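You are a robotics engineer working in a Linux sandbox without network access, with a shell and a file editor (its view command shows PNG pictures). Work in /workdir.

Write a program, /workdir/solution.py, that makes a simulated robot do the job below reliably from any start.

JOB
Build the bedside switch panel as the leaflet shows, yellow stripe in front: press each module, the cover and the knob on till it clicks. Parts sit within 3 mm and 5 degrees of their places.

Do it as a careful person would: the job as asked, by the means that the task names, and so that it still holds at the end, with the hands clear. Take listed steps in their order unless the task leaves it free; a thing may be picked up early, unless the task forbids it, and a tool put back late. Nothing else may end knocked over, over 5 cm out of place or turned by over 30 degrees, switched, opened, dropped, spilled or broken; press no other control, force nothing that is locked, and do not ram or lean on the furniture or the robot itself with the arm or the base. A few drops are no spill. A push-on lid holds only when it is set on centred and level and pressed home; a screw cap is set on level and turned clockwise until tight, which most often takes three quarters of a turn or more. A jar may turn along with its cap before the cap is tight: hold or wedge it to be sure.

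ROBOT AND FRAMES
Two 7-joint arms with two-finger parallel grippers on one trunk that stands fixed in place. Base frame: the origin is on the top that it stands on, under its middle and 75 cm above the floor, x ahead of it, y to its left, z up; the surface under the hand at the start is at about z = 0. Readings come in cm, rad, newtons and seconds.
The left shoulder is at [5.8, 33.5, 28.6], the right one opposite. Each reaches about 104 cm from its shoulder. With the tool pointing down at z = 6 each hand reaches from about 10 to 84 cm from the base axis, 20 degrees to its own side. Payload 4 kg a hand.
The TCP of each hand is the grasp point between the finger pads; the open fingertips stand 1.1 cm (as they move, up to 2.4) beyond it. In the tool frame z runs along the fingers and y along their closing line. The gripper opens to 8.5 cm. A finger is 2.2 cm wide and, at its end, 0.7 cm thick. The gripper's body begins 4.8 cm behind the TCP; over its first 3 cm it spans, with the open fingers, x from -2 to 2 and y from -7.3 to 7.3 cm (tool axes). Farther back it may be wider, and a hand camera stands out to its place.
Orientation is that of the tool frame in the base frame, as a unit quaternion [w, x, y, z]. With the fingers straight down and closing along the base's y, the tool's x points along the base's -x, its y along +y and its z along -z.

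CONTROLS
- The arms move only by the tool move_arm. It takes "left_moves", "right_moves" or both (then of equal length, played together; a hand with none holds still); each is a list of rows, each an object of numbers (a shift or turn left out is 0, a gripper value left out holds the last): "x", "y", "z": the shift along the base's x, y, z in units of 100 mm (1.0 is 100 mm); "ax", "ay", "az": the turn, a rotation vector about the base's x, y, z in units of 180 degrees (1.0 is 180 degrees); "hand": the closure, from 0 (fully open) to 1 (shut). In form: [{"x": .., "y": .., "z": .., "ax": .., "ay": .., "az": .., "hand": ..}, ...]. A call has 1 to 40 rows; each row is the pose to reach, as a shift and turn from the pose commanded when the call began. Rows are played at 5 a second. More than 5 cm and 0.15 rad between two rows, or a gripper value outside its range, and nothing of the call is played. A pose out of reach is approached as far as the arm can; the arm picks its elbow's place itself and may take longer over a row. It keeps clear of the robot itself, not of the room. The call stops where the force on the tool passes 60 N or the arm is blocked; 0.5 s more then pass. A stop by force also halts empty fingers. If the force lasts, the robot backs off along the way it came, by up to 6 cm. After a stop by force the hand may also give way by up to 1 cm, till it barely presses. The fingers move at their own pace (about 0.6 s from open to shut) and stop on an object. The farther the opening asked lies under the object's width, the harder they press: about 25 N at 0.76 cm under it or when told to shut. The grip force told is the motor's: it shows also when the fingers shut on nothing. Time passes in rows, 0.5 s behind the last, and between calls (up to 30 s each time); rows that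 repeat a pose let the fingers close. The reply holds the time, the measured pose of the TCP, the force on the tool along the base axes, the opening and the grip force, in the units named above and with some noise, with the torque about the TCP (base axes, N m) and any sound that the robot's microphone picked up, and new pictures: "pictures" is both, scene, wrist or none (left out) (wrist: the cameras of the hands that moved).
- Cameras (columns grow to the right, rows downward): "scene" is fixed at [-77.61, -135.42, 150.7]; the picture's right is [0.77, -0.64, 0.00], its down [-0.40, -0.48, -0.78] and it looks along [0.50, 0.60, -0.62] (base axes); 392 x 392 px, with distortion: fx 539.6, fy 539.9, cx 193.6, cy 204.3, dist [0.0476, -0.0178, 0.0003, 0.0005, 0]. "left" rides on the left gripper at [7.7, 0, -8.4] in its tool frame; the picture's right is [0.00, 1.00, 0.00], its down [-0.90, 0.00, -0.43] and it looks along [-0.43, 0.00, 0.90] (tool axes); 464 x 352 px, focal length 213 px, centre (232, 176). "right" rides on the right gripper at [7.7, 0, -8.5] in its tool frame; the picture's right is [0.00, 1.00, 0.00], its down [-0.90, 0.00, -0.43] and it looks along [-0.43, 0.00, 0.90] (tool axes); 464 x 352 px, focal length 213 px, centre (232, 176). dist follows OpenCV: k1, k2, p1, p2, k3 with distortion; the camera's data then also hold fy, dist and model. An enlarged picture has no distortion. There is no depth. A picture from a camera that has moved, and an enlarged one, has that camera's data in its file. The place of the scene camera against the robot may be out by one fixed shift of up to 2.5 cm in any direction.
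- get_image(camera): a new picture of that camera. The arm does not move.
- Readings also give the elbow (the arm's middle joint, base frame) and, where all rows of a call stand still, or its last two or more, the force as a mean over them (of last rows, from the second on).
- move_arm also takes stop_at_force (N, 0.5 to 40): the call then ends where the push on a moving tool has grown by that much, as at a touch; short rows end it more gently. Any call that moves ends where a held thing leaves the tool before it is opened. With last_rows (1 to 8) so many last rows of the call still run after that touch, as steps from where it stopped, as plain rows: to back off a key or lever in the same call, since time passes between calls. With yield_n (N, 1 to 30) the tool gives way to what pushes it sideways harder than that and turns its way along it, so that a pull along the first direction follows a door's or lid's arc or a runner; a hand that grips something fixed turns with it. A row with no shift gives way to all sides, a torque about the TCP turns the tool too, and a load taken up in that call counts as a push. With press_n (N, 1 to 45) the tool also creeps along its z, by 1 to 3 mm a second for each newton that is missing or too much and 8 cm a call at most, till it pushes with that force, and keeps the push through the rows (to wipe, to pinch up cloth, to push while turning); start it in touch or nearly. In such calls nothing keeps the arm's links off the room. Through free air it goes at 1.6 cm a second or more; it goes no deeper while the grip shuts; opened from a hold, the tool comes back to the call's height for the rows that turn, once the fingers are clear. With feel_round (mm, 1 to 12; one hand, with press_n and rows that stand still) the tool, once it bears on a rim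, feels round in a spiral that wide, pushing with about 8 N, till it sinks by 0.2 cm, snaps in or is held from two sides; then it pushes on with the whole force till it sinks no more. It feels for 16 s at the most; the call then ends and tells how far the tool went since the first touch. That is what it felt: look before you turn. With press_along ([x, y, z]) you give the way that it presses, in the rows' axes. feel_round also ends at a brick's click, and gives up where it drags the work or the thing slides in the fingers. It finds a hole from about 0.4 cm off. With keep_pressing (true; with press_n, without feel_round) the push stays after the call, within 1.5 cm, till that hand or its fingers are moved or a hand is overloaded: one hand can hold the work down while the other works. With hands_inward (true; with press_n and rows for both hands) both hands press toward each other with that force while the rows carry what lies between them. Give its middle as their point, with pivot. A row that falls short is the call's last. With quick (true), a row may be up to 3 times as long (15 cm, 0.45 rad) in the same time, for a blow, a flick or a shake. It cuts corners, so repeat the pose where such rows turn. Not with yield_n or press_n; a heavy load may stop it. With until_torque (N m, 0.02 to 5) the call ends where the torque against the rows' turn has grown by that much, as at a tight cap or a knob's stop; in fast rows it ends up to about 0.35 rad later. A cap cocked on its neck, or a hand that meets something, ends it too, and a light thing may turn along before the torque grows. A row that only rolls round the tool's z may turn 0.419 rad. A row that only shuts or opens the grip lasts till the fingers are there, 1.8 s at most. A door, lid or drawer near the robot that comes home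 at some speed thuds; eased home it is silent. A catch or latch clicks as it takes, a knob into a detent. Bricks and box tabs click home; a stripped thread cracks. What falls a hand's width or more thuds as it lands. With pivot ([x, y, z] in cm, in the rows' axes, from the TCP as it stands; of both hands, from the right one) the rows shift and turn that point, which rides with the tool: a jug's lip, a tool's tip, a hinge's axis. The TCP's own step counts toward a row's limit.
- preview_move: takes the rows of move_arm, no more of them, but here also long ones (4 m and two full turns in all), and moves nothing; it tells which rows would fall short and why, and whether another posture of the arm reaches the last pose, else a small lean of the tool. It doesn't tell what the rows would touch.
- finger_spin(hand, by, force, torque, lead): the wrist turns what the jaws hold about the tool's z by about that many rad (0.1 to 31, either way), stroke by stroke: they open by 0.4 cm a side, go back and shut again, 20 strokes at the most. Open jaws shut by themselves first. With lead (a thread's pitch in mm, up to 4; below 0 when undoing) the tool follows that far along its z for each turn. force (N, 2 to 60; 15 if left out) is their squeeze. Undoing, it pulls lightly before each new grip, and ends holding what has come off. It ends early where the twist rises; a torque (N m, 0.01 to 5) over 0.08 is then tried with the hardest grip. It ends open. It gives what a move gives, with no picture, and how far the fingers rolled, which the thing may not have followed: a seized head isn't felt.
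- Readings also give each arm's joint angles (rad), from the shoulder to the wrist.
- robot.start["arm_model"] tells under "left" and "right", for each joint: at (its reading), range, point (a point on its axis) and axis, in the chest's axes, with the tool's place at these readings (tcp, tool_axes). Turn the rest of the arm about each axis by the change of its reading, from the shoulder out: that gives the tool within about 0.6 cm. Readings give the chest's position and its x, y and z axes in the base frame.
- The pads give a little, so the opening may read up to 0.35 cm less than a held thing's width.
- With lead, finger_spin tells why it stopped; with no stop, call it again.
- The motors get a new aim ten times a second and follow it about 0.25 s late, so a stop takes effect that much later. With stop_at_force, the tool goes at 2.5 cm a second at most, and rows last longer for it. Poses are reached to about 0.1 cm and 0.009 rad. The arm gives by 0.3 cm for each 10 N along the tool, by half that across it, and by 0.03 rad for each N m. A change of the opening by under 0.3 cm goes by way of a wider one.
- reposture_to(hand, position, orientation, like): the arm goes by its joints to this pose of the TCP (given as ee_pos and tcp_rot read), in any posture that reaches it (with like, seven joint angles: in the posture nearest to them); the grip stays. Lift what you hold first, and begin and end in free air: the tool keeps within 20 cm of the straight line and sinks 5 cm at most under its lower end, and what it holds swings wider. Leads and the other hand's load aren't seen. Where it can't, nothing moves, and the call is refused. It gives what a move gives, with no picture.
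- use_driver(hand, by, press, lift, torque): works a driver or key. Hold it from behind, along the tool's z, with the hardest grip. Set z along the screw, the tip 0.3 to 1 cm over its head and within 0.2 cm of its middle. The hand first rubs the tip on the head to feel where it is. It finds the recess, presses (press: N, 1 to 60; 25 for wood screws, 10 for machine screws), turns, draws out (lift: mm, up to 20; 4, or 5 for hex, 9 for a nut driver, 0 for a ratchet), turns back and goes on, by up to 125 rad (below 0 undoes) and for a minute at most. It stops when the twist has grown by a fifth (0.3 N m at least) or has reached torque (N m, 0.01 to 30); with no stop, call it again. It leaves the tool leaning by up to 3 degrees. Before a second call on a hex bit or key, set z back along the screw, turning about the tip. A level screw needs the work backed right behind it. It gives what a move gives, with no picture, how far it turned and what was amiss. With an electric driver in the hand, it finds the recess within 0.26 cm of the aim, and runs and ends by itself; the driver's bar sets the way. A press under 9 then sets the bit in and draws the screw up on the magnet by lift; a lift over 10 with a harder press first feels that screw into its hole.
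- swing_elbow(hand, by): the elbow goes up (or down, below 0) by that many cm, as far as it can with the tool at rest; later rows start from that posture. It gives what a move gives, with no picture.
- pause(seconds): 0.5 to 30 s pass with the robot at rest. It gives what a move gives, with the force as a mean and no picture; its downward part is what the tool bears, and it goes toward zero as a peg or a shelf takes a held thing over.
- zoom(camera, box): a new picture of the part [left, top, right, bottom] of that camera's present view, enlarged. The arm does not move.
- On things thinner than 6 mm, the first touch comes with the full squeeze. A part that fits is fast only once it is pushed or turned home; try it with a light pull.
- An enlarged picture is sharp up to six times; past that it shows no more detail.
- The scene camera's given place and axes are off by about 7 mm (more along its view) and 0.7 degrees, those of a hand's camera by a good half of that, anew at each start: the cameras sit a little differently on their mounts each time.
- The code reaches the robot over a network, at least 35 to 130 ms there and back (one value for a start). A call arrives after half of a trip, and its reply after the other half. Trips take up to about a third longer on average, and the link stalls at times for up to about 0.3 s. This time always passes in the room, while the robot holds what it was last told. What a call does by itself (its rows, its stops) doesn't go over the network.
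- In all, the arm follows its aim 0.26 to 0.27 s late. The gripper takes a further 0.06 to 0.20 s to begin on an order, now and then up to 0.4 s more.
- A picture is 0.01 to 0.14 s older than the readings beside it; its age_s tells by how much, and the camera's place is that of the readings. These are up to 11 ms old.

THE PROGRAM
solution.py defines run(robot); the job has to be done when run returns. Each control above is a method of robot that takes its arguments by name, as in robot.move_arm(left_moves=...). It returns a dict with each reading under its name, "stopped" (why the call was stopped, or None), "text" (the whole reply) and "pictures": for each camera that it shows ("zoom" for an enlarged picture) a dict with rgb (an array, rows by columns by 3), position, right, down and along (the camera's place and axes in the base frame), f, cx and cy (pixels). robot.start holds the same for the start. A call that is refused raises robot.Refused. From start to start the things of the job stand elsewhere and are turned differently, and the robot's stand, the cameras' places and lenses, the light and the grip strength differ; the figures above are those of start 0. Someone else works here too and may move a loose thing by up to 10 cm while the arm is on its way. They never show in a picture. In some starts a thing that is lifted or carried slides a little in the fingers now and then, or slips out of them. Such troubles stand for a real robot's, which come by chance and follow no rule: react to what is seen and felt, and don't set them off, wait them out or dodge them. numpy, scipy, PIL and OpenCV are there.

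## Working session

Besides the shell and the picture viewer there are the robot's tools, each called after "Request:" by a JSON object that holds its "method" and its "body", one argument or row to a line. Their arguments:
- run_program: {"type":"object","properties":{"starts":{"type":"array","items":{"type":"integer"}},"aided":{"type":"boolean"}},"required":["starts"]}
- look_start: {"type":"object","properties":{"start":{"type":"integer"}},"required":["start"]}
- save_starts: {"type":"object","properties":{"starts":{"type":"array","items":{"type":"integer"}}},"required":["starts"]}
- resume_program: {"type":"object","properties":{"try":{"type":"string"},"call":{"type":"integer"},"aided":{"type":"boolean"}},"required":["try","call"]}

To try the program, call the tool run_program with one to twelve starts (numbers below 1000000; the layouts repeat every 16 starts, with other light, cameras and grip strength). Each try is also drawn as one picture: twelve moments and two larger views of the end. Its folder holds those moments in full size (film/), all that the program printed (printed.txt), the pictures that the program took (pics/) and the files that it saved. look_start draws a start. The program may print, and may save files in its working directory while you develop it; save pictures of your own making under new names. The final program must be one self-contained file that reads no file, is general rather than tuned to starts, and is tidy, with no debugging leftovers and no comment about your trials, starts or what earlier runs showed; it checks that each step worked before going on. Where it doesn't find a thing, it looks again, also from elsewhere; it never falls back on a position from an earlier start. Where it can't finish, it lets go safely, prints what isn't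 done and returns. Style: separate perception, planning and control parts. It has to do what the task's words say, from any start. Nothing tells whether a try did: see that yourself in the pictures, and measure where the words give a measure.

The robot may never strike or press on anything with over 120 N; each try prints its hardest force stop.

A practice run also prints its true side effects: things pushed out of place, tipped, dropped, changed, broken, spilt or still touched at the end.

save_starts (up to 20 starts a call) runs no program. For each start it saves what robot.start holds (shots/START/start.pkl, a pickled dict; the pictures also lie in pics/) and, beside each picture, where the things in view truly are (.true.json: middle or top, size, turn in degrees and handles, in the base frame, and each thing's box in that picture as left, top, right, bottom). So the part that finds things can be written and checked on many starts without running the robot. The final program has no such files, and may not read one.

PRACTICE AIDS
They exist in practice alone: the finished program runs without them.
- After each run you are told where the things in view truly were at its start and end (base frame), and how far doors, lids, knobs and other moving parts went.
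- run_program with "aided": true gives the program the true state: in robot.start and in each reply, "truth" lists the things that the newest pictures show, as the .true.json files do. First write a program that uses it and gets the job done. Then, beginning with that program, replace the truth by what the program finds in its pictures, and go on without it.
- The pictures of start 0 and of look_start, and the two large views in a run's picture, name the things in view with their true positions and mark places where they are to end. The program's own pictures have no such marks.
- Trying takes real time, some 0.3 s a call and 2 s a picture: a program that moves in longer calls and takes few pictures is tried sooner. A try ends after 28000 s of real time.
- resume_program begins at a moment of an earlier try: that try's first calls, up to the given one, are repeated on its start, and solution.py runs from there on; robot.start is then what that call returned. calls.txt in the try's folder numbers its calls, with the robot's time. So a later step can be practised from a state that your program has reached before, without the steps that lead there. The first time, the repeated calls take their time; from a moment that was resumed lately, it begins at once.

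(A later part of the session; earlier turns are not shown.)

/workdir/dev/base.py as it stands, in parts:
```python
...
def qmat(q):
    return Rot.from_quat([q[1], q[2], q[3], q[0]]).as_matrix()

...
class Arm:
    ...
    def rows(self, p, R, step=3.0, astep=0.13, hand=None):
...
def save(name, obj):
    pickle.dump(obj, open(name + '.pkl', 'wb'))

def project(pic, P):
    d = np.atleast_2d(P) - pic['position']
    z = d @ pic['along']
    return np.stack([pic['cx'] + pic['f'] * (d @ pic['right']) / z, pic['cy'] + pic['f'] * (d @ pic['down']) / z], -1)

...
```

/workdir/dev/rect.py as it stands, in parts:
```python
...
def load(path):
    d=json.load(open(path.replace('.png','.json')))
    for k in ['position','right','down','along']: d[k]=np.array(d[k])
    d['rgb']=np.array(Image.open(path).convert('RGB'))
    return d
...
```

View /workdir/runs/005_start0/film.png

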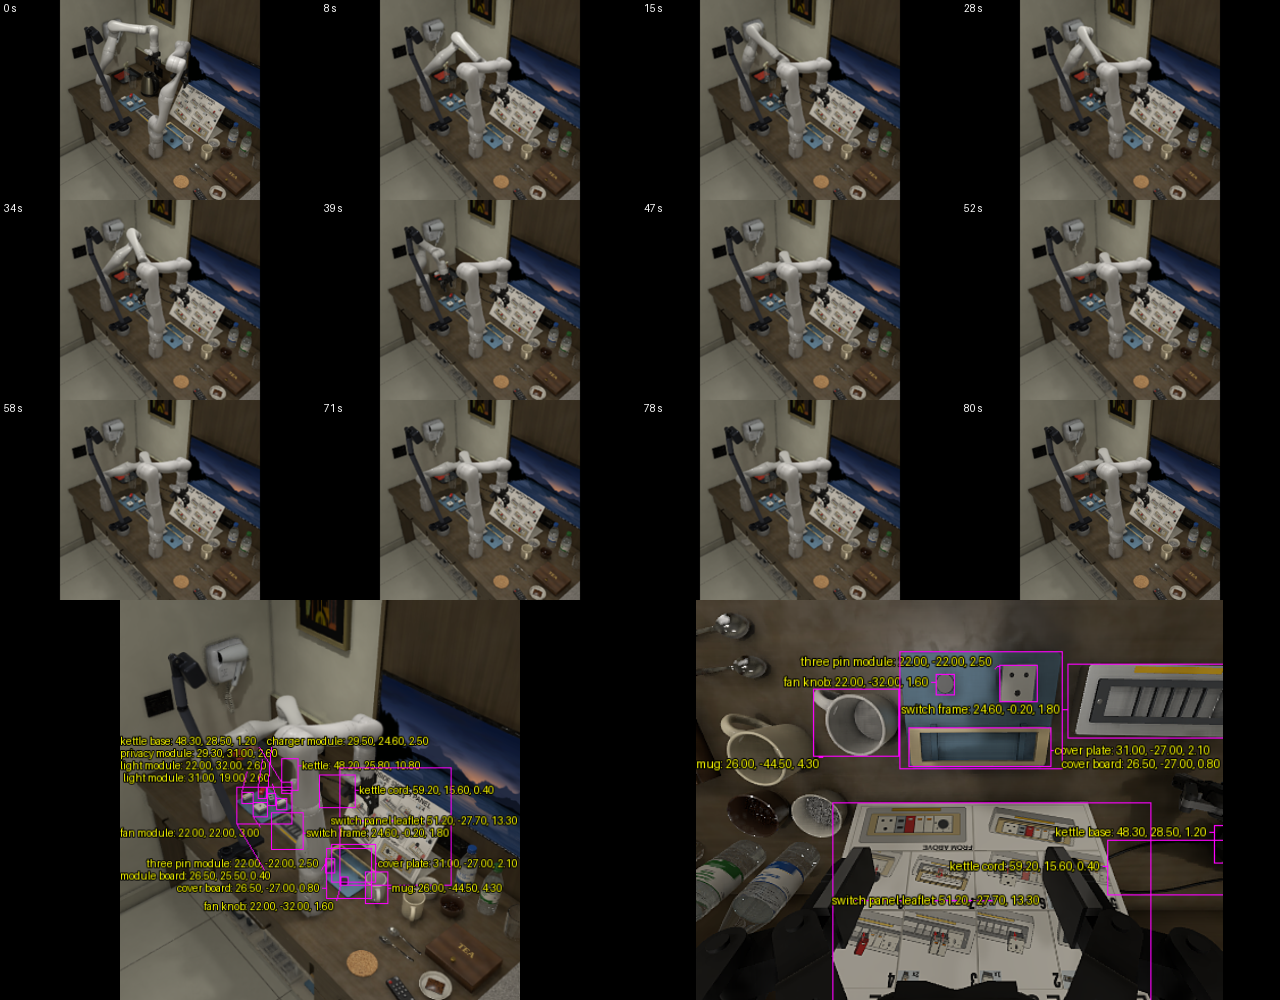

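```bash
cd /workdir; cat > dev/kin.py <<'EOF'
import sys; sys.path.insert(0,'dev')
from base import *
class Kin:
    def __init__(s, start, side):
        m=start['arm_model'][side]; c=np.array(start['chest position'])
        s.at=np.array(m['at']); s.lim=np.array(m['range']); s.pt=np.array(m['point'])+c; s.ax=np.array(m['axis']); s.ax/=np.linalg.norm(s.ax,axis=1)[:,None]
        s.tcp=np.array(m['tcp'])+c; s.R0=np.array(m['tool_axes']).T
    def fk(s,q):
        R=np.eye(3); t=np.zeros(3); P=[];A=[]
        Rs=Rot.from_rotvec(s.ax*(np.array(q)-s.at)[:,None]).as_matrix()
        for i in range(7):
            P.append(R@s.pt[i]+t); A.append(R@s.ax[i])
            t=t+R@(s.pt[i]-Rs[i]@s.pt[i]); R=R@Rs[i]
        return R@s.tcp+t,R@s.R0,np.array(P),np.array(A)
if __name__=='__main__':
    np.set_printoptions(precision=3,suppress=True,linewidth=160)
    for st in [0,7]:
      d=pickle.load(open(f'shots/{st}/start.pkl','rb'))
      for side in ['left','right']:
        k=Kin(d,side)
        p,R,P,A=k.fk(np.zeros(7)); print(side,p,R,np.hstack([P,A]),sep='\n')
    d=pickle.load(open(f'shots/0/start.pkl','rb'));k=Kin(d,'left')
    for q in [[0.002, 1.508, -1.581, 1.958, 1.511, 1.553, 1.18],[0.908, 0.398, -0.147, 1.93, 0.077, 0.819, -1.093],[-0.929, 1.522, -2.274, 2.45, 0.99, 1.691, 3.06]]:
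        print(k.fk(q)[0],k.fk(q)[2][3])
EOF
python3 dev/kin.py; python3 - <<'EOF'
import sys; sys.path.insert(0,'/workdir/dev')
import os; os.chdir('/workdir')
from base import *
from PIL import Image, ImageDraw
ims=[]
for s in [0,8,10,12]:
    p=pickle.load(open(f'shots/{s}/start.pkl','rb'))['pictures']['scene']
    im=Image.fromarray(np.clip(p['rgb']*1.6,0,255).astype(np.uint8)).resize((784,784),Image.LANCZOS); d=ImageDraw.Draw(im)
    for z in range(0,90,10):
        u=project(p,[0,0,z])[0]*2; d.ellipse([u[0]-2,u[1]-2,u[0]+2,u[1]+2],fill=(255,0,0)); d.text(tuple(u),str(z))
    for z,r in [(0,5),(10,10)]:
        a=np.linspace(0,6.283,40); u=project(p,np.stack([r*np.cos(a),r*np.sin(a),0*a+z],1))*2; d.line([tuple(x) for x in u],fill=(0,255,0))
    ims.append(np.array(im))
Image.fromarray(np.vstack([np.hstack(ims[:2]),np.hstack(ims[2:])])).save('view/a.png')
EOF
```

```text
left
[  6.006  32.866 133.036]
[[-1. -0. -0.]
 [ 0. -1.  0.]
 [-0.  0.  1.]]
[[  6.01   33.     15.74    0.      0.     -1.   ]
 [  6.009  33.537  28.57    0.      1.      0.   ]
 [  6.009  34.175  49.618  -0.      0.      1.   ]
 [  6.008  33.537  70.647   0.      1.     -0.   ]
 [  5.998  32.902  91.483  -0.      0.      1.   ]
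 [  6.     32.883 102.086   0.      1.     -0.   ]
 [  6.006  32.864 118.836  -0.      0.      1.   ]]
right
[  5.996 -32.861 133.034]
[[-1.  0.  0.]
 [-0. -1. -0.]
 [ 0. -0.  1.]]
[[  6.01  -33.     15.74    0.      0.      1.   ]
 [  6.015 -33.541  28.57   -0.      1.      0.   ]
 [  6.006 -34.172  49.611  -0.     -0.     -1.   ]
 [  6.008 -33.539  70.649  -0.      1.      0.   ]
 [  6.008 -32.904  91.493   0.      0.     -1.   ]
 [  6.004 -32.88  102.084  -0.      1.      0.   ]
 [  6.002 -32.866 118.834  -0.      0.     -1.   ]]
left
[  5.996  32.854 133.035]
[[-1. -0.  0.]
 [ 0. -1.  0.]
 [ 0.  0.  1.]]
[[  5.99   32.99   15.75    0.      0.     -1.   ]
 [  5.996  33.524  28.58    0.      1.      0.   ]
 [  5.989  34.168  49.62   -0.      0.      1.   ]
 [  5.987  33.526  70.652   0.      1.     -0.   ]
 [  5.988  32.894  91.492   0.      0.      1.   ]
 [  5.988  32.876 102.085   0.      1.      0.   ]
 [  5.986  32.856 118.825   0.      0.      1.   ]]
right
[  5.997 -32.899 133.041]
[[-1.  0.  0.]
 [-0. -1. -0.]
 [ 0. -0.  1.]]
[[  5.99  -33.01   15.75    0.      0.      1.   ]
 [  5.989 -33.543  28.58   -0.      1.      0.   ]
 [  5.994 -34.184  49.628  -0.      0.     -1.   ]
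 [  5.99  -33.55   70.654  -0.      1.      0.   ]
 [  5.982 -32.918  91.506  -0.      0.     -1.   ]
 [  5.993 -32.902 102.091  -0.      1.      0.   ]
 [  5.991 -32.889 118.831  -0.      0.     -1.   ]]
[35.996  4.903  1.085] [47.964 34.091 31.849]
[26.29  -0.234 15.014] [16.418 20.548 67.394]
[26.97  30.696 13.492] [29.886 67.591 31.111]
```

View /workdir/view/a.png

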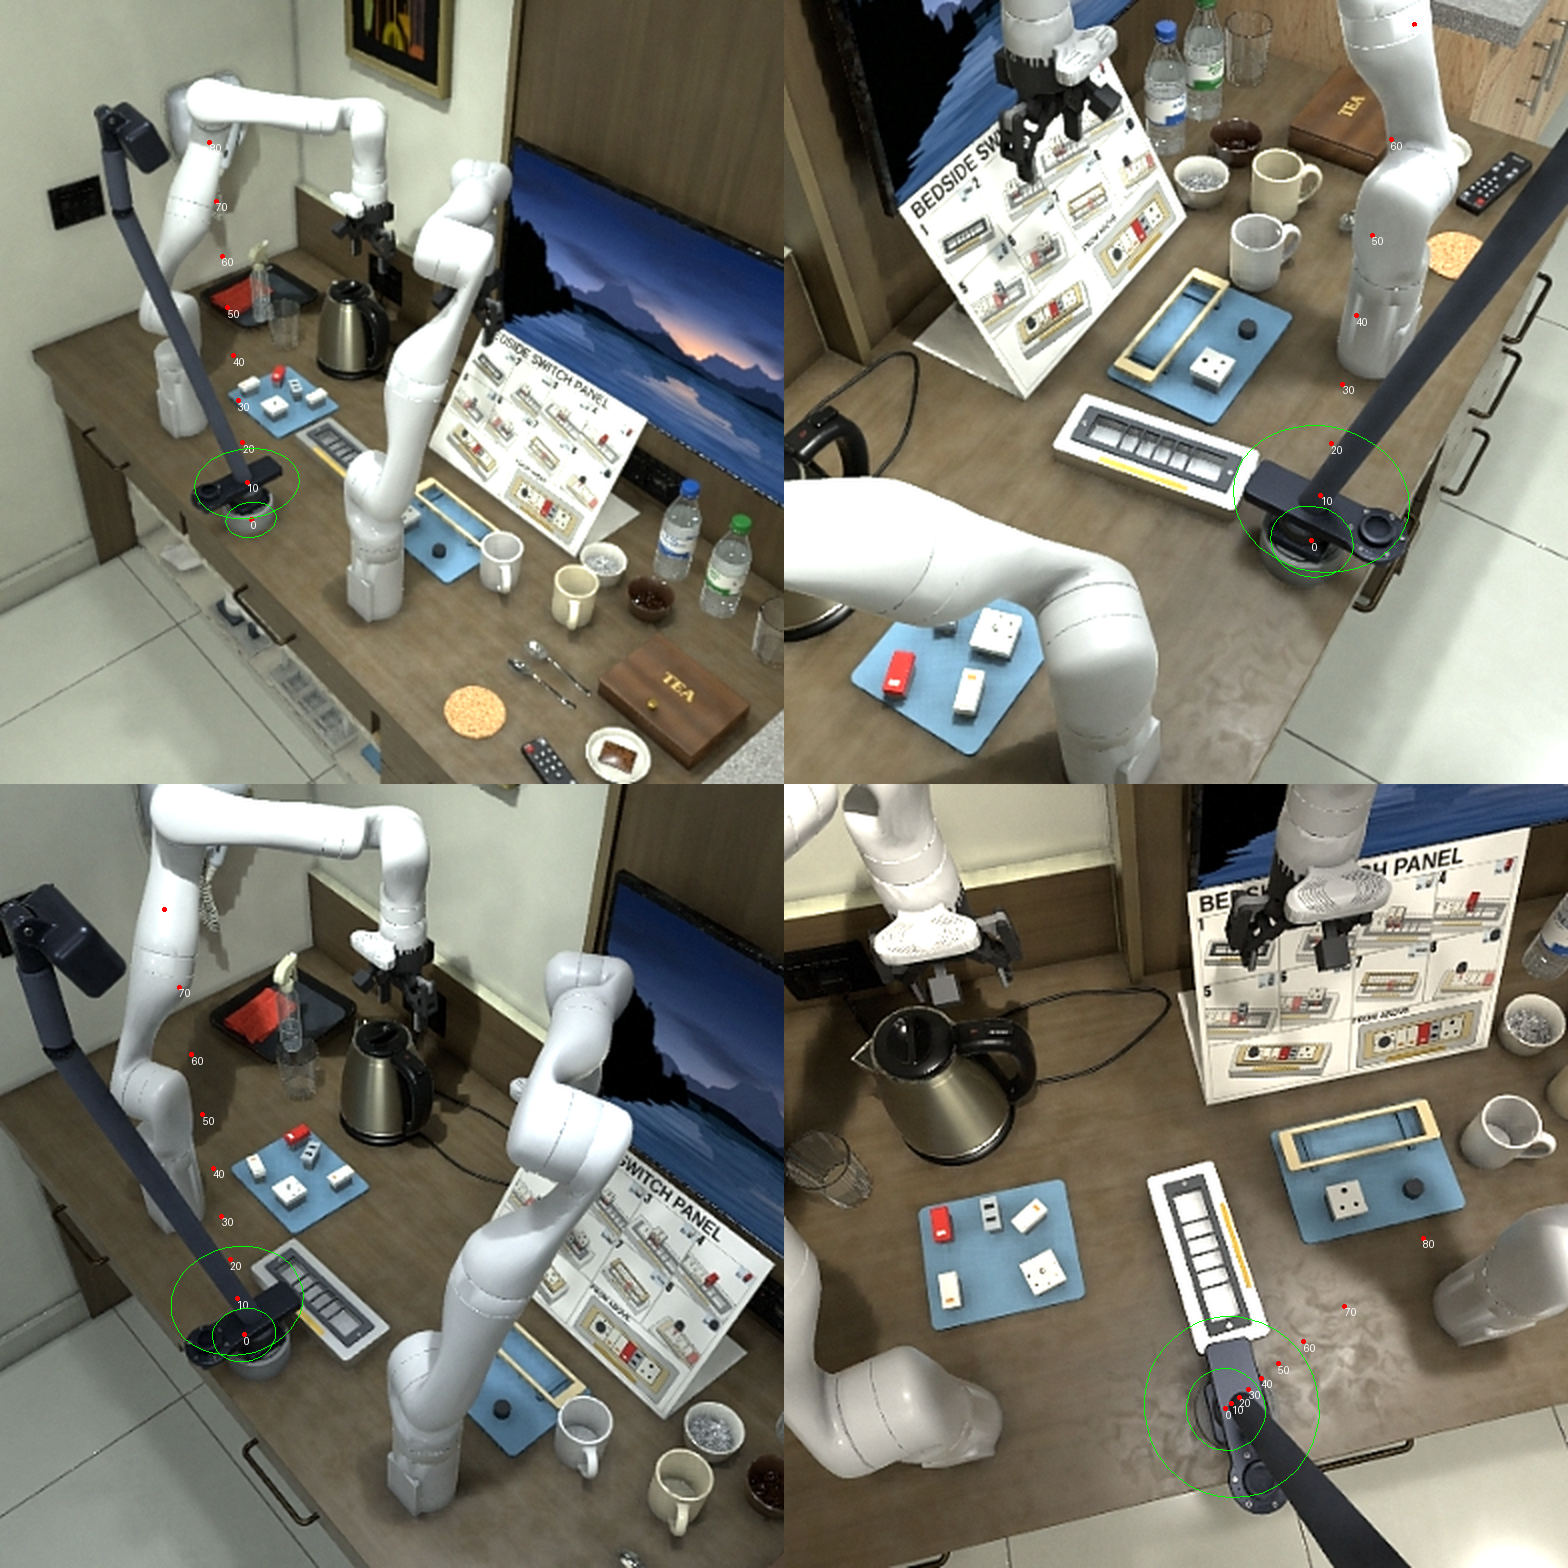

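```bash
cd /workdir; cat > dev/eng.py <<'EOF'
import math, numpy as np, cv2
from scipy.spatial.transform import Rotation as Rot

def pose(p=(0, 0, 0), R=None):
    T = np.eye(4); T[:3, 3] = p
    if R is not None: T[:3, :3] = R
    return T
def turn(axis, deg):
    return pose(R=Rot.from_euler(axis, deg, degrees=True).as_matrix())
def twist(v):
    return pose(v[:3], Rot.from_rotvec(v[3:6]).as_matrix())
def apply(T, P):
    return np.asarray(P, float) @ T[:3, :3].T + T[:3, 3]
inv = np.linalg.inv

class Shape:
    def __init__(self, step):
        self.step, self.rows, self.solids, self.tags = step, [], [], []
        self.tag = ''
    def line(self, a, b, n1, n2, out, sign, trim=0.15, n=None):
        a, b = np.array(a, float), np.array(b, float)
        length = np.linalg.norm(b - a); t = (b - a) / length
        n = n or max(2, int(round((length - 2 * trim) / self.step)) + 1)
        for s in np.linspace(trim, length - trim, n):
            self.rows.append(np.r_[a + s * t, t, n1, n2, out, sign]); self.tags.append(self.tag)
    def solid(self, centre, size):
        self.solids.append(np.r_[centre, np.array(size) / 2])
    def outline(self, centre, size, sign, trim=0.2, hole=False, upright=True, only=None):
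        c, h, E = np.array(centre, float), np.array(size) / 2, np.eye(3)
        for k in range(3 if upright and not hole else 2):
            i, j = [a for a in range(3) if a != k]
            for si in (-1, 1):
                for sj in (-1, 1):
                    if only is not None and sj != only: continue
                    m = c + si * h[i] * E[i] + sj * h[j] * E[j]
                    n1, n2 = (-si if hole else si) * E[i], sj * E[j]
                    self.line(m - h[k] * E[k], m + h[k] * E[k], n1, n2, n1 + n2, sign, trim)
    def patch(self, centre, size, sign, slope=0.0):
        c = np.array(centre, float); U = np.array([1., 0, 0]); V = np.array([0, math.cos(slope), math.sin(slope)]); N = np.cross(U, V)
        for a, b, ha, hb in ((U, V, size[0] / 2, size[1] / 2), (V, U, size[1] / 2, size[0] / 2)):
            for s in (-1, 1):
                self.line(c + s * hb * b - ha * a, c + s * hb * b + ha * a, N, -N, s * b, sign, 0.1)
    def ring(self, centre, r, sign, n=10, side=None):
        Z = np.array([0, 0, 1.])
        for a in np.arange(n) * 2 * math.pi / n:
            o = np.array([math.cos(a), math.sin(a), 0])
            n1, n2, out = (Z, -Z, o) if side is None else (o, side * Z, o + side * Z)
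            self.rows.append(np.r_[centre + r * o, -o[1], o[0], 0, n1, n2, out, sign]); self.tags.append(self.tag)
    def done(self):
        A = np.array(self.rows)
        self.P, self.t, self.n1, self.n2, self.out, self.sign = A[:, :3], A[:, 3:6], A[:, 6:9], A[:, 9:12], A[:, 12:15], A[:, 15]
        self.solids = np.array(self.solids).reshape(-1, 6); self.tags = np.array(self.tags)
        return self

def hidden(eye, P, solids, shrink=0.02):
    if not len(solids): return np.zeros(len(P), bool)
    d = (P - eye)[:, None, :]; d = np.where(abs(d) < 1e-9, 1e-9, d)
    lo = (solids[:, :3] - solids[:, 3:] + shrink - eye) / d; hi = (solids[:, :3] + solids[:, 3:] - shrink - eye) / d
    a, b = np.minimum(lo, hi).max(2), np.maximum(lo, hi).min(2)
    return ((a < b) & (a < 1) & (b > 0)).any(1)

class View:
    def __init__(self, pic, tool=None, gap=8.5):
        R = Rot.from_matrix(np.array([pic['right'], pic['down'], pic['along']]).T).as_matrix()
        self.given = pose(pic['position'], R); self.mount = np.eye(4)
        self.f, self.c = pic['f'], np.array([pic['cx'], pic['cy']])
        self.rgb = pic['rgb']; self.img = cv2.GaussianBlur(pic['rgb'].astype(np.float32), (0, 0), 0.7)
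        self.tool, self.gap = tool, gap
    @property
    def cam(self): return self.given @ self.mount
    def project(self, P, cam=None, fs=1.0):
        q = apply(inv(self.cam if cam is None else cam), P)
        return self.c + fs * self.f * q[..., :2] / q[..., 2:]
    def sample(self, uv):
        m = (uv - 0.5).astype(np.float32)
        s = m.shape[:-1]
        return cv2.remap(self.img, m.reshape(s[0], -1, 2), None, cv2.INTER_LINEAR, borderMode=cv2.BORDER_REPLICATE).reshape(s + (3,))

def tip(gap): return 2.42 - 5.7 + math.sqrt(5.7 ** 2 - (gap / 2 - 0.6) ** 2)
def hand_solids(gap):
    t = tip(gap)
    return np.array([[0, s * (gap / 2 + 0.7), t - 2.0, 1.3, 0.85, 2.15] for s in (-1, 1)] + [[0, s * (gap / 2 + 1.2), t - 6, 2.0, 2.2, 2.2] for s in (-1, 1)])

def visible(view, shape, T):
    eye = apply(inv(T), view.cam[:3, 3]); d = eye - shape.P
    ok = ((d * shape.n1).sum(1) > 0) != ((d * shape.n2).sum(1) > 0)
    ok &= ~hidden(eye, shape.P, shape.solids)
    W = apply(T, shape.P); uv = view.project(W)
    ok &= (uv > 3).all(1) & (uv[:, 0] < 461) & (uv[:, 1] < 349)
    if view.tool is not None:
        H = inv(view.tool); ok &= ~hidden(apply(H, view.cam[:3, 3]), apply(H, W), hand_solids(view.gap), 0)
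    return np.flatnonzero(ok)

def match(view, shape, T, reach):
    idx = visible(view, shape, T)
    if not len(idx): return idx, np.zeros((0, 2)), np.zeros((0, 2)), np.zeros(0)
    P = shape.P[idx]
    uv = view.project(apply(T, P))
    t = view.project(apply(T, P + 0.01 * shape.t[idx])) - uv; t /= np.linalg.norm(t, axis=1)[:, None]
    n = np.stack([-t[:, 1], t[:, 0]], 1)
    n *= np.sign(((view.project(apply(T, P + 0.01 * shape.out[idx])) - uv) * n).sum(1))[:, None]
    s = np.arange(-reach - 2, reach + 3.0)
    prof = view.sample(uv[:, None, None] + s[None, :, None, None] * n[:, None, None] + np.array([-1., 0, 1])[None, None, :, None] * t[:, None, None]).mean(2)
    d = prof[:, 2:] - prof[:, :-2]
    g = np.linalg.norm(d, axis=2)
    sg = shape.sign[idx][:, None]
    good = (sg == 0) | (d.sum(2) * sg < 0)
    peak = (g[:, 1:-1] >= g[:, :-2]) & (g[:, 1:-1] > g[:, 2:]) & good[:, 1:-1]
    off = s[2:-2]
    score = np.where(peak, g[:, 1:-1] * np.exp(-0.5 * (off / reach) ** 2), 0)
    k = score.argmax(1); r = np.arange(len(k))
    a, b, c = g[r, k], g[r, k + 1], g[r, k + 2]
    sub = off[k] + np.clip(0.5 * (a - c) / np.minimum(a - 2 * b + c, -1e-6), -.5, .5)
    w = np.clip((b - 4) / 16, 0, 1) * (score[r, k] > 0)
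    return idx, uv + sub[:, None] * n, n, w

def gauss_newton(res, x, w, scale, prior=None, its=3):
    x = np.array(x, float); prior = np.zeros(len(x)) if prior is None else prior
    for _ in range(its):
        r = res(x); J = np.stack([(res(x + 1e-5 * e) - r) / 1e-5 for e in np.eye(len(x))], 1)
        W = w / (1 + (r / scale) ** 2) ** 2
        H = J.T @ (W[:, None] * J) + np.diag(prior)
        x -= np.linalg.solve(H + 1e-6 * np.eye(len(x)), J.T @ (W * r) + prior * x)
    return x, res(x), H

def overlay(view, items, k=2, gain=1.4):
    im = cv2.resize(np.clip(view.rgb * gain, 0, 255).astype(np.uint8), None, fx=k, fy=k, interpolation=cv2.INTER_CUBIC)
    for shape, T in items:
        idx, m, n, w = match(view, shape, T, 2)
        uv = view.project(apply(T, shape.P[idx])); r = abs(((uv - m) * n).sum(1))
        for p, ri, wi in zip(uv, r, w):
            cv2.circle(im, (int((p[0] * k - .5) * 16), int((p[1] * k - .5) * 16)), 20, (0, 255, 0) if ri < 0.8 and wi > 0 else (255, 0, 0), -1, cv2.LINE_AA, 4)
    return im
EOF
cat > dev/fitframe.py <<'EOF'
import sys; sys.path.insert(0,'dev')
from eng import *
import pickle
from base import qmat
from PIL import Image
np.set_printoptions(precision=3,suppress=True,linewidth=170)
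G=dict(gl=21.0,gw=5.7,zb=3.0,ol=3.92,sw=1.98,bw=4.2,p=2.22,pb=6.66,sl=12.0,sh=0.8,sv=-4.05,L=24.4,W=9.4,zt=3.5)
def frame(g):
    s=Shape(1e9)
    s.step=0.5
    zc,th=(g['zt']+g['zb'])/2,g['zt']-g['zb']
    N=lambda n: setattr(s,'step',n)
    N(0.613)
    s.tag='grid'; s.outline((0,0,zc),(g['gl'],g['gw'],th),-1,0.45,upright=False)
    s.tag='hole'; N(0.413)
    for u,w in [(-g['pb'],g['bw'])]+[(k*g['p'],g['sw']) for k in (-1.5,-.5,.5,1.5)]+[(g['pb'],g['bw'])]:
        s.outline((u,0,zc),(w,g['ol'],th),-1,0.35,hole=True)
    N(0.613)
    s.tag='stripe'; s.patch((0,g['sv'],g['zb']),(g['sl'],g['sh']),-1)
    s.tag='box'; s.outline((0,0,g['zb']/2),(g['L'],g['W'],g['zb']),1,0.9,upright=False,only=1)
    s.solid((0,0,3.25),(21,5.7,.5))
    s.done(); s.solids=np.array([[0,k*2.4,3.25,10.5,.45,.25] for k in (-1,1)]+[[k*9.65,0,3.25,.85,2.85,.25] for k in (-1,1)])
    return s
if __name__=='__main__':
    out=pickle.load(open('runs/005_start0/out.pkl','rb'))
    V=[View(o[3],pose(o[4],qmat(o[5]))) for o in out if o[0]=='frame' and o[2]=='zoom']
    keys=list(G); g0=np.array([G[k] for k in keys])
    T0=pose((24.6,-.2,0))@turn('z',-91)
    x=np.zeros(10+len(keys))
    def unpack(x): return twist(x[:6]),T0@twist([x[6],x[7],0,0,0,x[8]]),1+x[9],dict(zip(keys,g0+x[10:]))
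    for it,reach in enumerate([10,8,5,3,2,2,2]):
        M,T,fs,g=unpack(x); sh=frame(g)
        for v in V: v.mount=M
        ms=[match(v,sh,T,reach) for v in V]
        def res(x):
            M,T,fs,g=unpack(x); s=frame(g); assert len(s.P)==len(sh.P)
            return np.concatenate([((v.project(apply(T,s.P[i]),v.given@M,fs)-m)*n).sum(1) for v,(i,m,n,w) in zip(V,ms)])
        prior=np.r_[np.zeros(9),1e12,np.full(len(keys),1e8 if it<3 else 1)]
        x,r,H=gauss_newton(res,x,np.concatenate([m[3] for m in ms]),max(.5,reach/3),prior)
        print(reach,x[:10],np.median(abs(r)))
    M,T,fs,g=unpack(x)
    print({k:round(float(v),3) for k,v in g.items()}); print(T)
    tags=np.concatenate([sh.tags[m[0]] for m in ms])
    for t in set(tags): print(t,np.median(r[tags==t]),np.median(abs(r[tags==t])))
    sh=frame(g)
    for v in V:
        v.mount=M; y=np.zeros(3)
        for _ in range(2):
            i,m,n,w=match(v,sh,T,2)
            y,r,H=gauss_newton(lambda y:((v.project(apply(T@twist([y[0],y[1],0,0,0,y[2]]),sh.P[i]))-m)*n).sum(1),y,w,.5)
        print(y*[1,1,57.3],np.median(abs(r)))
    pickle.dump(M,open('dev/mount0L.pkl','wb'))
    ims=[overlay(V[k],[(sh,T)],2,1.0) for k in (0,2,3,5)]
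    Image.fromarray(np.vstack([np.hstack(ims[:2]),np.hstack(ims[2:])])).save('view/a.png')
EOF
time python3 dev/fitframe.py
```

```text
10 [ 0.094  0.22  -0.005 -0.002  0.001 -0.003 -0.016  0.042 -0.005 -0.   ] 0.4295679504265579
8 [ 0.107  0.208  0.004 -0.002  0.001  0.    -0.016  0.042 -0.009 -0.   ] 0.37984103625059096
5 [ 0.117  0.183  0.012 -0.003  0.     0.002 -0.016  0.042 -0.01  -0.   ] 0.3678012720610905
3 [ 0.112  0.238 -0.112 -0.002  0.001 -0.003 -0.016  0.041 -0.006  0.   ] 0.15166217450605213Traceback (most recent call last):
  File "/workdir/dev/fitframe.py", line 39, in <module>
    x,r,H=gauss_newton(res,x,np.concatenate([m[3] for m in ms]),max(.5,reach/3),prior)
          ~~~~~~~~~~~~^^^^^^^^^^^^^^^^^^^^^^^^^^^^^^^^^^^^^^^^^^^^^^^^^^^^^^^^^^^^^^^^
  File "/workdir/dev/eng.py", line 120, in gauss_newton
    r = res(x); J = np.stack([(res(x + 1e-5 * e) - r) / 1e-5 for e in np.eye(len(x))], 1)
  File "/workdir/dev/fitframe.py", line 36, in res
    M,T,fs,g=unpack(x); s=frame(g); assert len(s.P)==len(sh.P)
                                           ^^^^^^^^^^^^^^^^^^^
AssertionError

real	0m10.281s
user	0m10.414s
sys	0m1.682s
```

View /workdir/view/a.png

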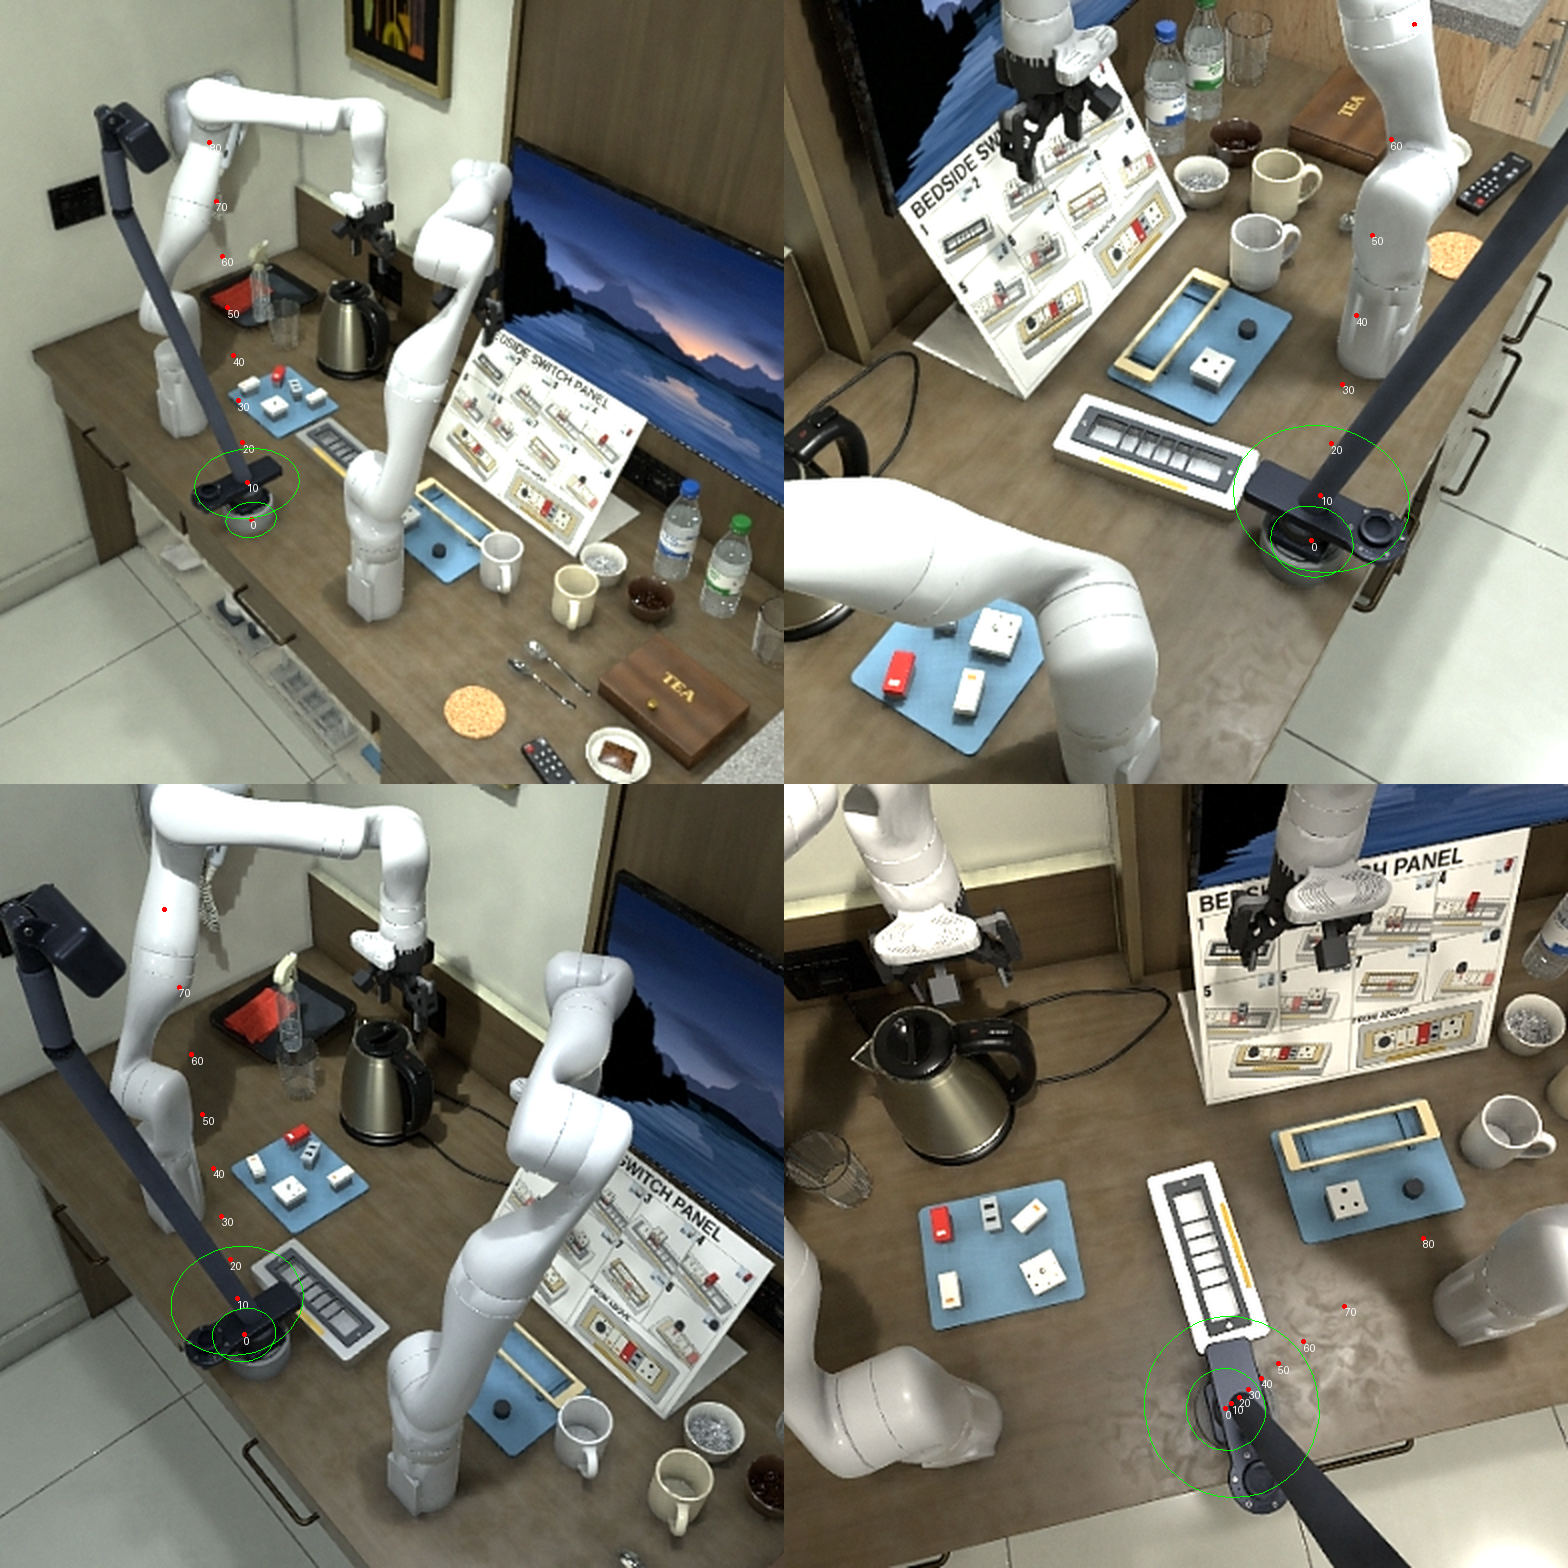

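```bash
cd /workdir; python3 - <<'EOF'
import re
s=open('dev/eng.py').read()
s=s.replace("""        n = n or max(2, int(round((length - 2 * trim) / self.step)) + 1)
""","""        n = n or max(2, int(round((length - 2 * trim) / self.step)) + 1)
        if COUNTS is not None: n = COUNTS.setdefault((self.name, self.tag, len(self.rows)), n)
""").replace("class Shape:\n","COUNTS = {}\nclass Shape:\n    name = ''\n")
open('dev/eng.py','w').write(s)
EOF
export OMP_NUM_THREADS=1; time python3 dev/fitframe.py
```

```text
10 [ 0.094  0.22  -0.005 -0.002  0.001 -0.003 -0.016  0.042 -0.005 -0.   ] 0.4295679501112006
8 [ 0.107  0.208  0.004 -0.002  0.001  0.    -0.016  0.042 -0.009 -0.   ] 0.37984103617517506
5 [ 0.117  0.183  0.012 -0.003  0.     0.002 -0.016  0.042 -0.01  -0.   ] 0.36780127194205503
3 [ 0.112  0.238 -0.112 -0.002  0.001 -0.003 -0.016  0.041 -0.006  0.   ] 0.15166217389156575
2 [ 0.11   0.233 -0.182 -0.003  0.001 -0.003 -0.016  0.04  -0.006 -0.   ] 0.12898420570741753
2 [ 0.11   0.232 -0.195 -0.003  0.001 -0.003 -0.016  0.04  -0.006 -0.   ] 0.1277310370355969
2 [ 0.109  0.232 -0.196 -0.003  0.001 -0.003 -0.016  0.04  -0.006 -0.   ] 0.12736252763732858
{'gl': 21.196, 'gw': 5.779, 'zb': 3.122, 'ol': 3.901, 'sw': 1.979, 'bw': 4.217, 'p': 2.252, 'pb': 6.75, 'sl': 11.993, 'sh': 0.787, 'sv': -4.052, 'L': 24.345, 'W': 9.358, 'zt': 3.557}
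[[-0.023  1.     0.    24.64 ]
 [-1.    -0.023  0.    -0.185]
 [ 0.     0.     1.     0.   ]
 [ 0.     0.     0.     1.   ]]
box -0.010744975967088495 0.12220209752782246
hole 0.003880852357707445 0.17630327852483998
grid -0.007536232964119038 0.09970997225592894
stripe 0.012066863962475912 0.10156372198817687
[-0.    -0.002  0.023] 0.09121034242252696
[ 0.017 -0.005 -0.022] 0.10006328056692596
[-0.029  0.004  0.018] 0.05835278398591768
[0.004 0.003 0.006] 0.10393345089978172
[ 0.005 -0.007 -0.014] 0.05813605913248522
[0.003 0.008 0.022] 0.13669826040255473
[-0.006  0.003 -0.012] 0.10252989958501658
[-0.02   0.003 -0.01 ] 0.11966848824049152
[ 0.004 -0.01  -0.012] 0.07072678283494421
[ 0.003  0.002 -0.022] 0.10686692476982095
real	0m11.753s
user	0m9.229s
sys	0m2.269s
```

View /workdir/view/a.png

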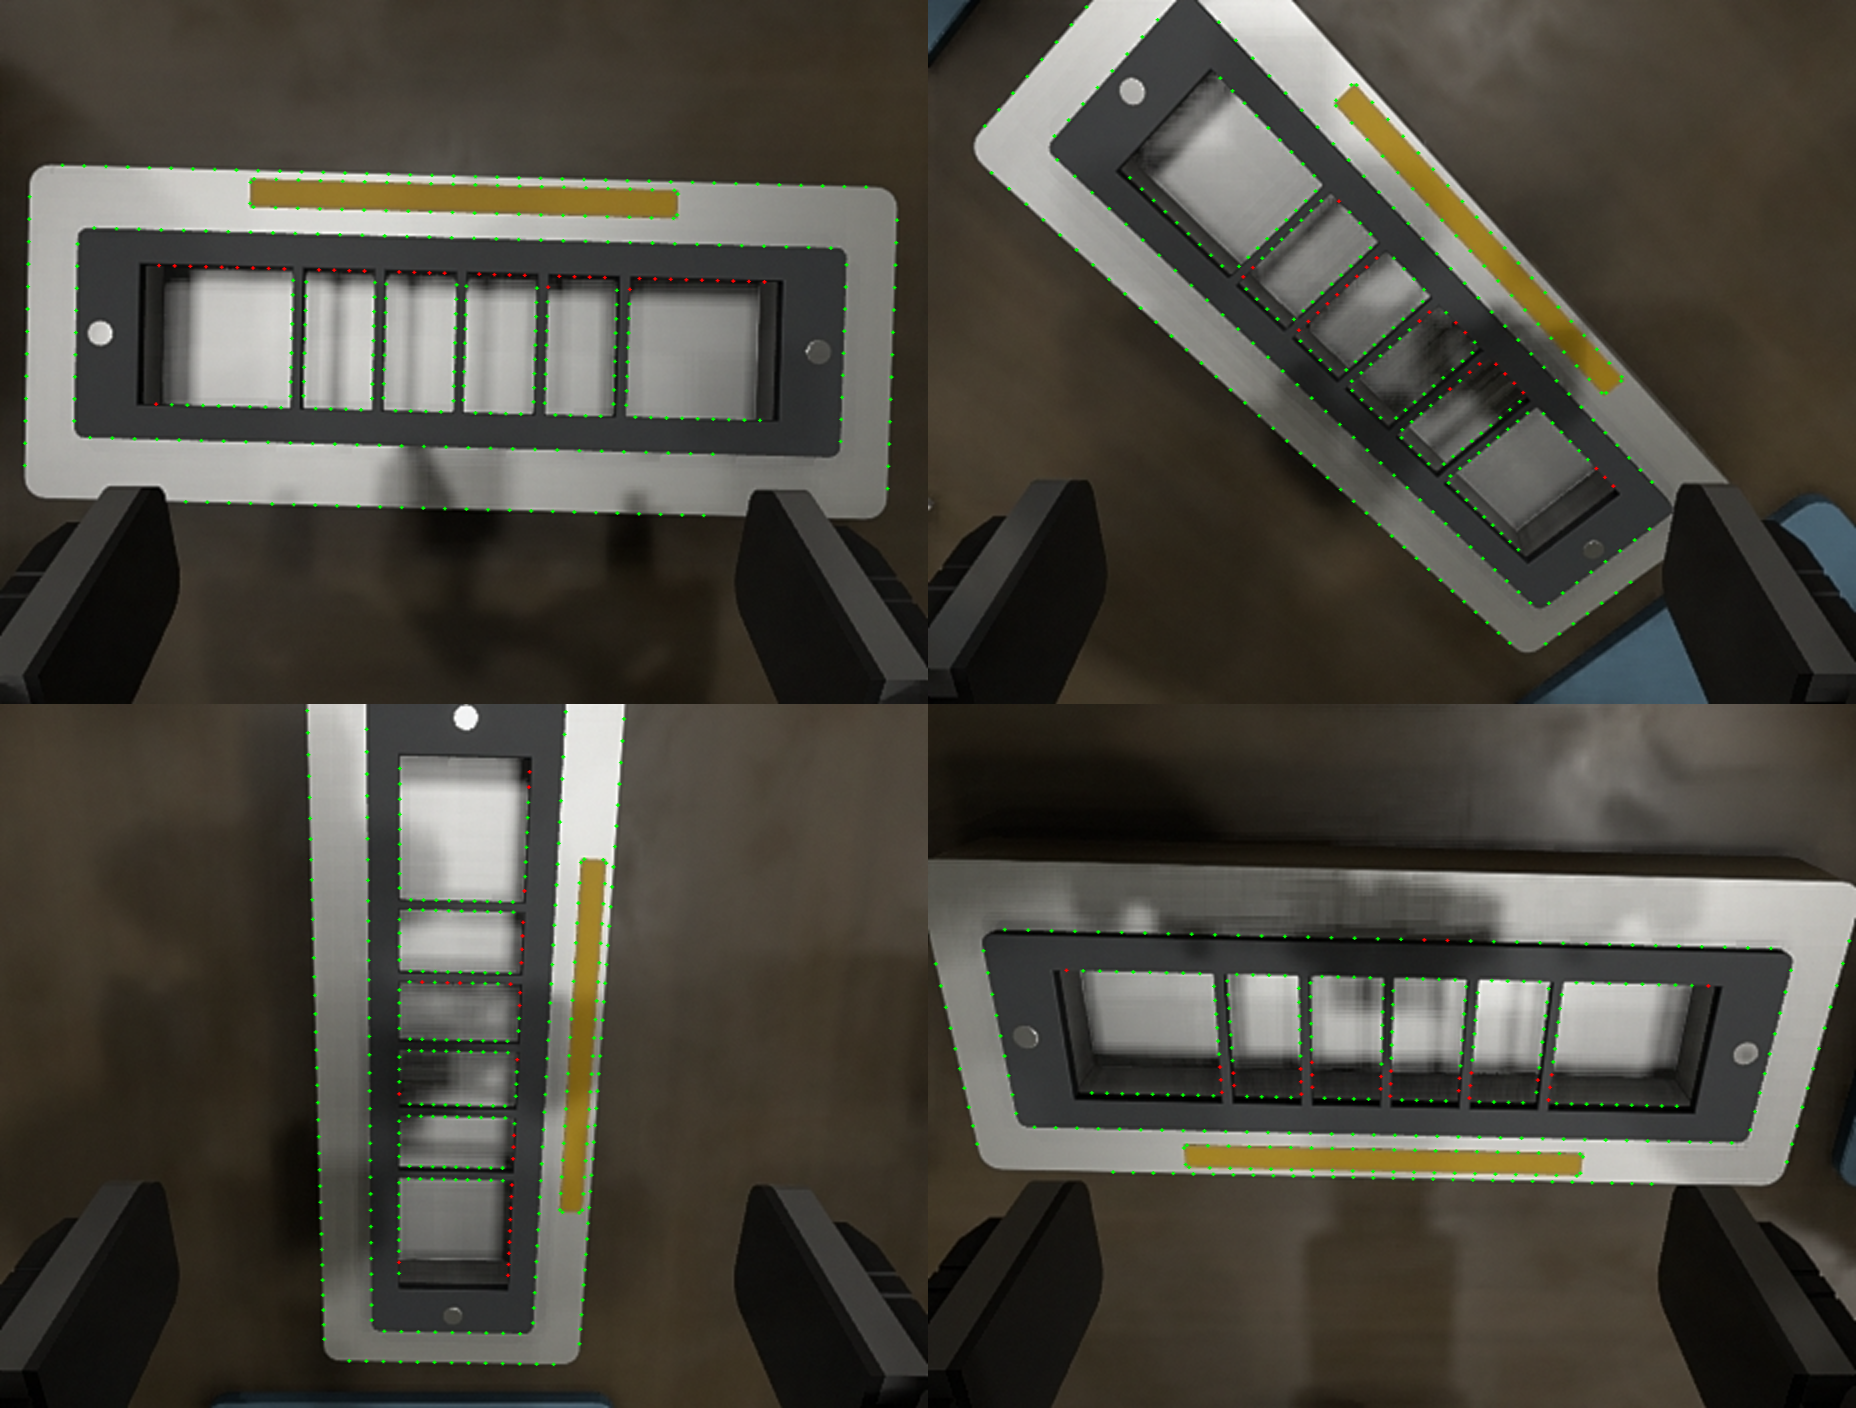

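```bash
cd /workdir; export OMP_NUM_THREADS=1; cat > dev/fitmods.py <<'EOF'
import sys; sys.path.insert(0,'dev')
from eng import *
import pickle, glob
from base import qmat
from rect import load
from PIL import Image
np.set_printoptions(precision=3,suppress=True,linewidth=170)
G=dict(w=2.2,W=4.44,l=4.5,z0=2.4,z1=3.3,bw=1.8,BW=4.05,bl=3.7,fr=1.8,d0=.08,dd=.03,fa=50.,wv=-1.35,ww=1.0,wl=.5,wz=3.45,cv=.9,cw=1.3,cl=.6)
def module(kind,g):
    s=Shape(0.25); s.name=kind
    big=kind in('fan','pin'); w=g['W'] if big else g['w']; bw=g['BW'] if big else g['bw']
    s.tag='plate'; s.outline((0,0,(g['z0']+g['z1'])/2),(w,g['l'],g['z1']-g['z0']),0,0.25)
    s.tag='body'; s.outline((0,0,g['z0']/2),(bw,g['bl'],g['z0']),0,0.4)
    s.solid((0,0,(g['z0']+g['z1'])/2),(w,g['l'],g['z1']-g['z0'])); s.solid((0,0,g['z0']/2+.05),(bw,g['bl'],g['z0']+.1))
    s.tag='decal'
    if kind=='fan':
        for k in range(5):
            a=math.radians(90+(2-k)*g['fa']); s.ring(np.array([g['fr']*math.cos(a),g['fr']*math.sin(a),g['z1']]),g['d0']+k*g['dd'],-1,8)
        s.solid((0,0,3.8),(.7,.7,1))
    if kind in('light','privacy'):
        s.patch((0,g['wv'],g['wz']),(g['ww'],g['wl']),0); s.solid((0,1,3.35),(1.8,1.9,.3))
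    if kind=='charger':
        for k in(-1,1): s.patch((0,k*g['cv'],g['z1']),(g['cw'],g['cl']),-1)
    return s.done()
if __name__=='__main__':
    M=pickle.load(open('dev/mount0L.pkl','rb'))
    V=[View(o[3],pose(o[4],qmat(o[5]))) for o in pickle.load(open('runs/005_start0/out.pkl','rb')) if o[0]=='mods' and o[2]=='zoom' and o[3]['f']>1000][:8]
    for n in [14,15,16,17,27,28,29,30]:
        v=View(load(f'runs/004_start0/pics/{n:03d}_zoom.png')); V.append(v)
    for v in V: v.mount=M
    parts=[('fan',22,22,-90),('light',22,32,-90),('privacy',29.3,31,-52),('charger',29.5,24.6,158)]
    T0=[pose((x,y,.8))@turn('z',a) for _,x,y,a in parts]
    keys=list(G); g0=np.array([G[k] for k in keys]); G['fa']=50
    x=np.zeros(12+len(keys))
    def unpack(x): return [T@twist([x[3*i],x[3*i+1],0,0,0,x[3*i+2]]) for i,T in enumerate(T0)],dict(zip(keys,g0+x[12:]))
    for it,reach in enumerate([12,10,8,6,5,4,3,3]):
        Ts,g=unpack(x); sh=[module(p[0],g) for p in parts]
        ms=[(v,k%4,match(v,sh[k%4],Ts[k%4],reach)) for k,v in enumerate(V)]
        def res(x):
            Ts,g=unpack(x); sh=[module(p[0],g) for p in parts]
            return np.concatenate([((v.project(apply(Ts[k],sh[k].P[i]))-m)*n).sum(1) for v,k,(i,m,n,w) in ms])
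        prior=np.r_[np.zeros(12),np.full(len(keys),1e8 if it<1 else .01)]
        x,r,H=gauss_newton(res,x,np.concatenate([m[2][3] for m in ms]),max(1.,reach/3),prior,2)
        print(reach,x[:12],np.median(abs(r)))
    Ts,g=unpack(x); sh=[module(p[0],g) for p in parts]
    print({k:round(float(v),3) for k,v in g.items()})
    ims=[overlay(v,[(sh[k%4],Ts[k%4])],1,1.5) for k,v in enumerate(V)]
    Image.fromarray(np.vstack([np.hstack(ims[4*i:4*i+4]) for i in range(4)])).save('view/a.png')
EOF
time python3 dev/fitmods.py
```

```text
12 [-0.036  0.089 -0.007 -0.06   0.116 -0.003  0.044  0.104  0.002 -0.095 -0.056 -0.006] 1.486183128081264
10 [-0.071  0.105 -0.005 -0.074  0.138 -0.003  0.039  0.133 -0.    -0.077 -0.09  -0.008] 0.6559520881065819
8 [-0.073  0.106 -0.005 -0.075  0.139 -0.003  0.038  0.134 -0.    -0.076 -0.092 -0.008] 0.6257383555981605
6 [-0.073  0.106 -0.004 -0.075  0.14  -0.003  0.038  0.134  0.    -0.075 -0.092 -0.008] 0.5898251416237764
5 [-0.073  0.105 -0.004 -0.075  0.14  -0.003  0.037  0.135 -0.    -0.075 -0.091 -0.008] 0.573252582219697
4 [-0.072  0.105 -0.004 -0.074  0.14  -0.003  0.038  0.135 -0.001 -0.075 -0.091 -0.009] 0.5514514104978043
3 [-0.071  0.104 -0.004 -0.074  0.14  -0.003  0.038  0.134 -0.002 -0.075 -0.09  -0.009] 0.5295443184365543
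3 [-0.071  0.104 -0.004 -0.074  0.14  -0.003  0.039  0.134 -0.002 -0.075 -0.09  -0.009] 0.5110041705907612
{'w': 2.131, 'W': 4.383, 'l': 4.463, 'z0': 2.33, 'z1': 3.403, 'bw': 1.696, 'BW': 3.942, 'bl': 3.739, 'fr': 1.799, 'd0': 0.074, 'dd': 0.03, 'fa': 50.131, 'wv': -1.355, 'ww': 1.009, 'wl': 0.503, 'wz': 3.521, 'cv': 0.9, 'cw': 1.297, 'cl': 0.599}
real	0m16.303s
user	0m14.035s
sys	0m1.927s
```

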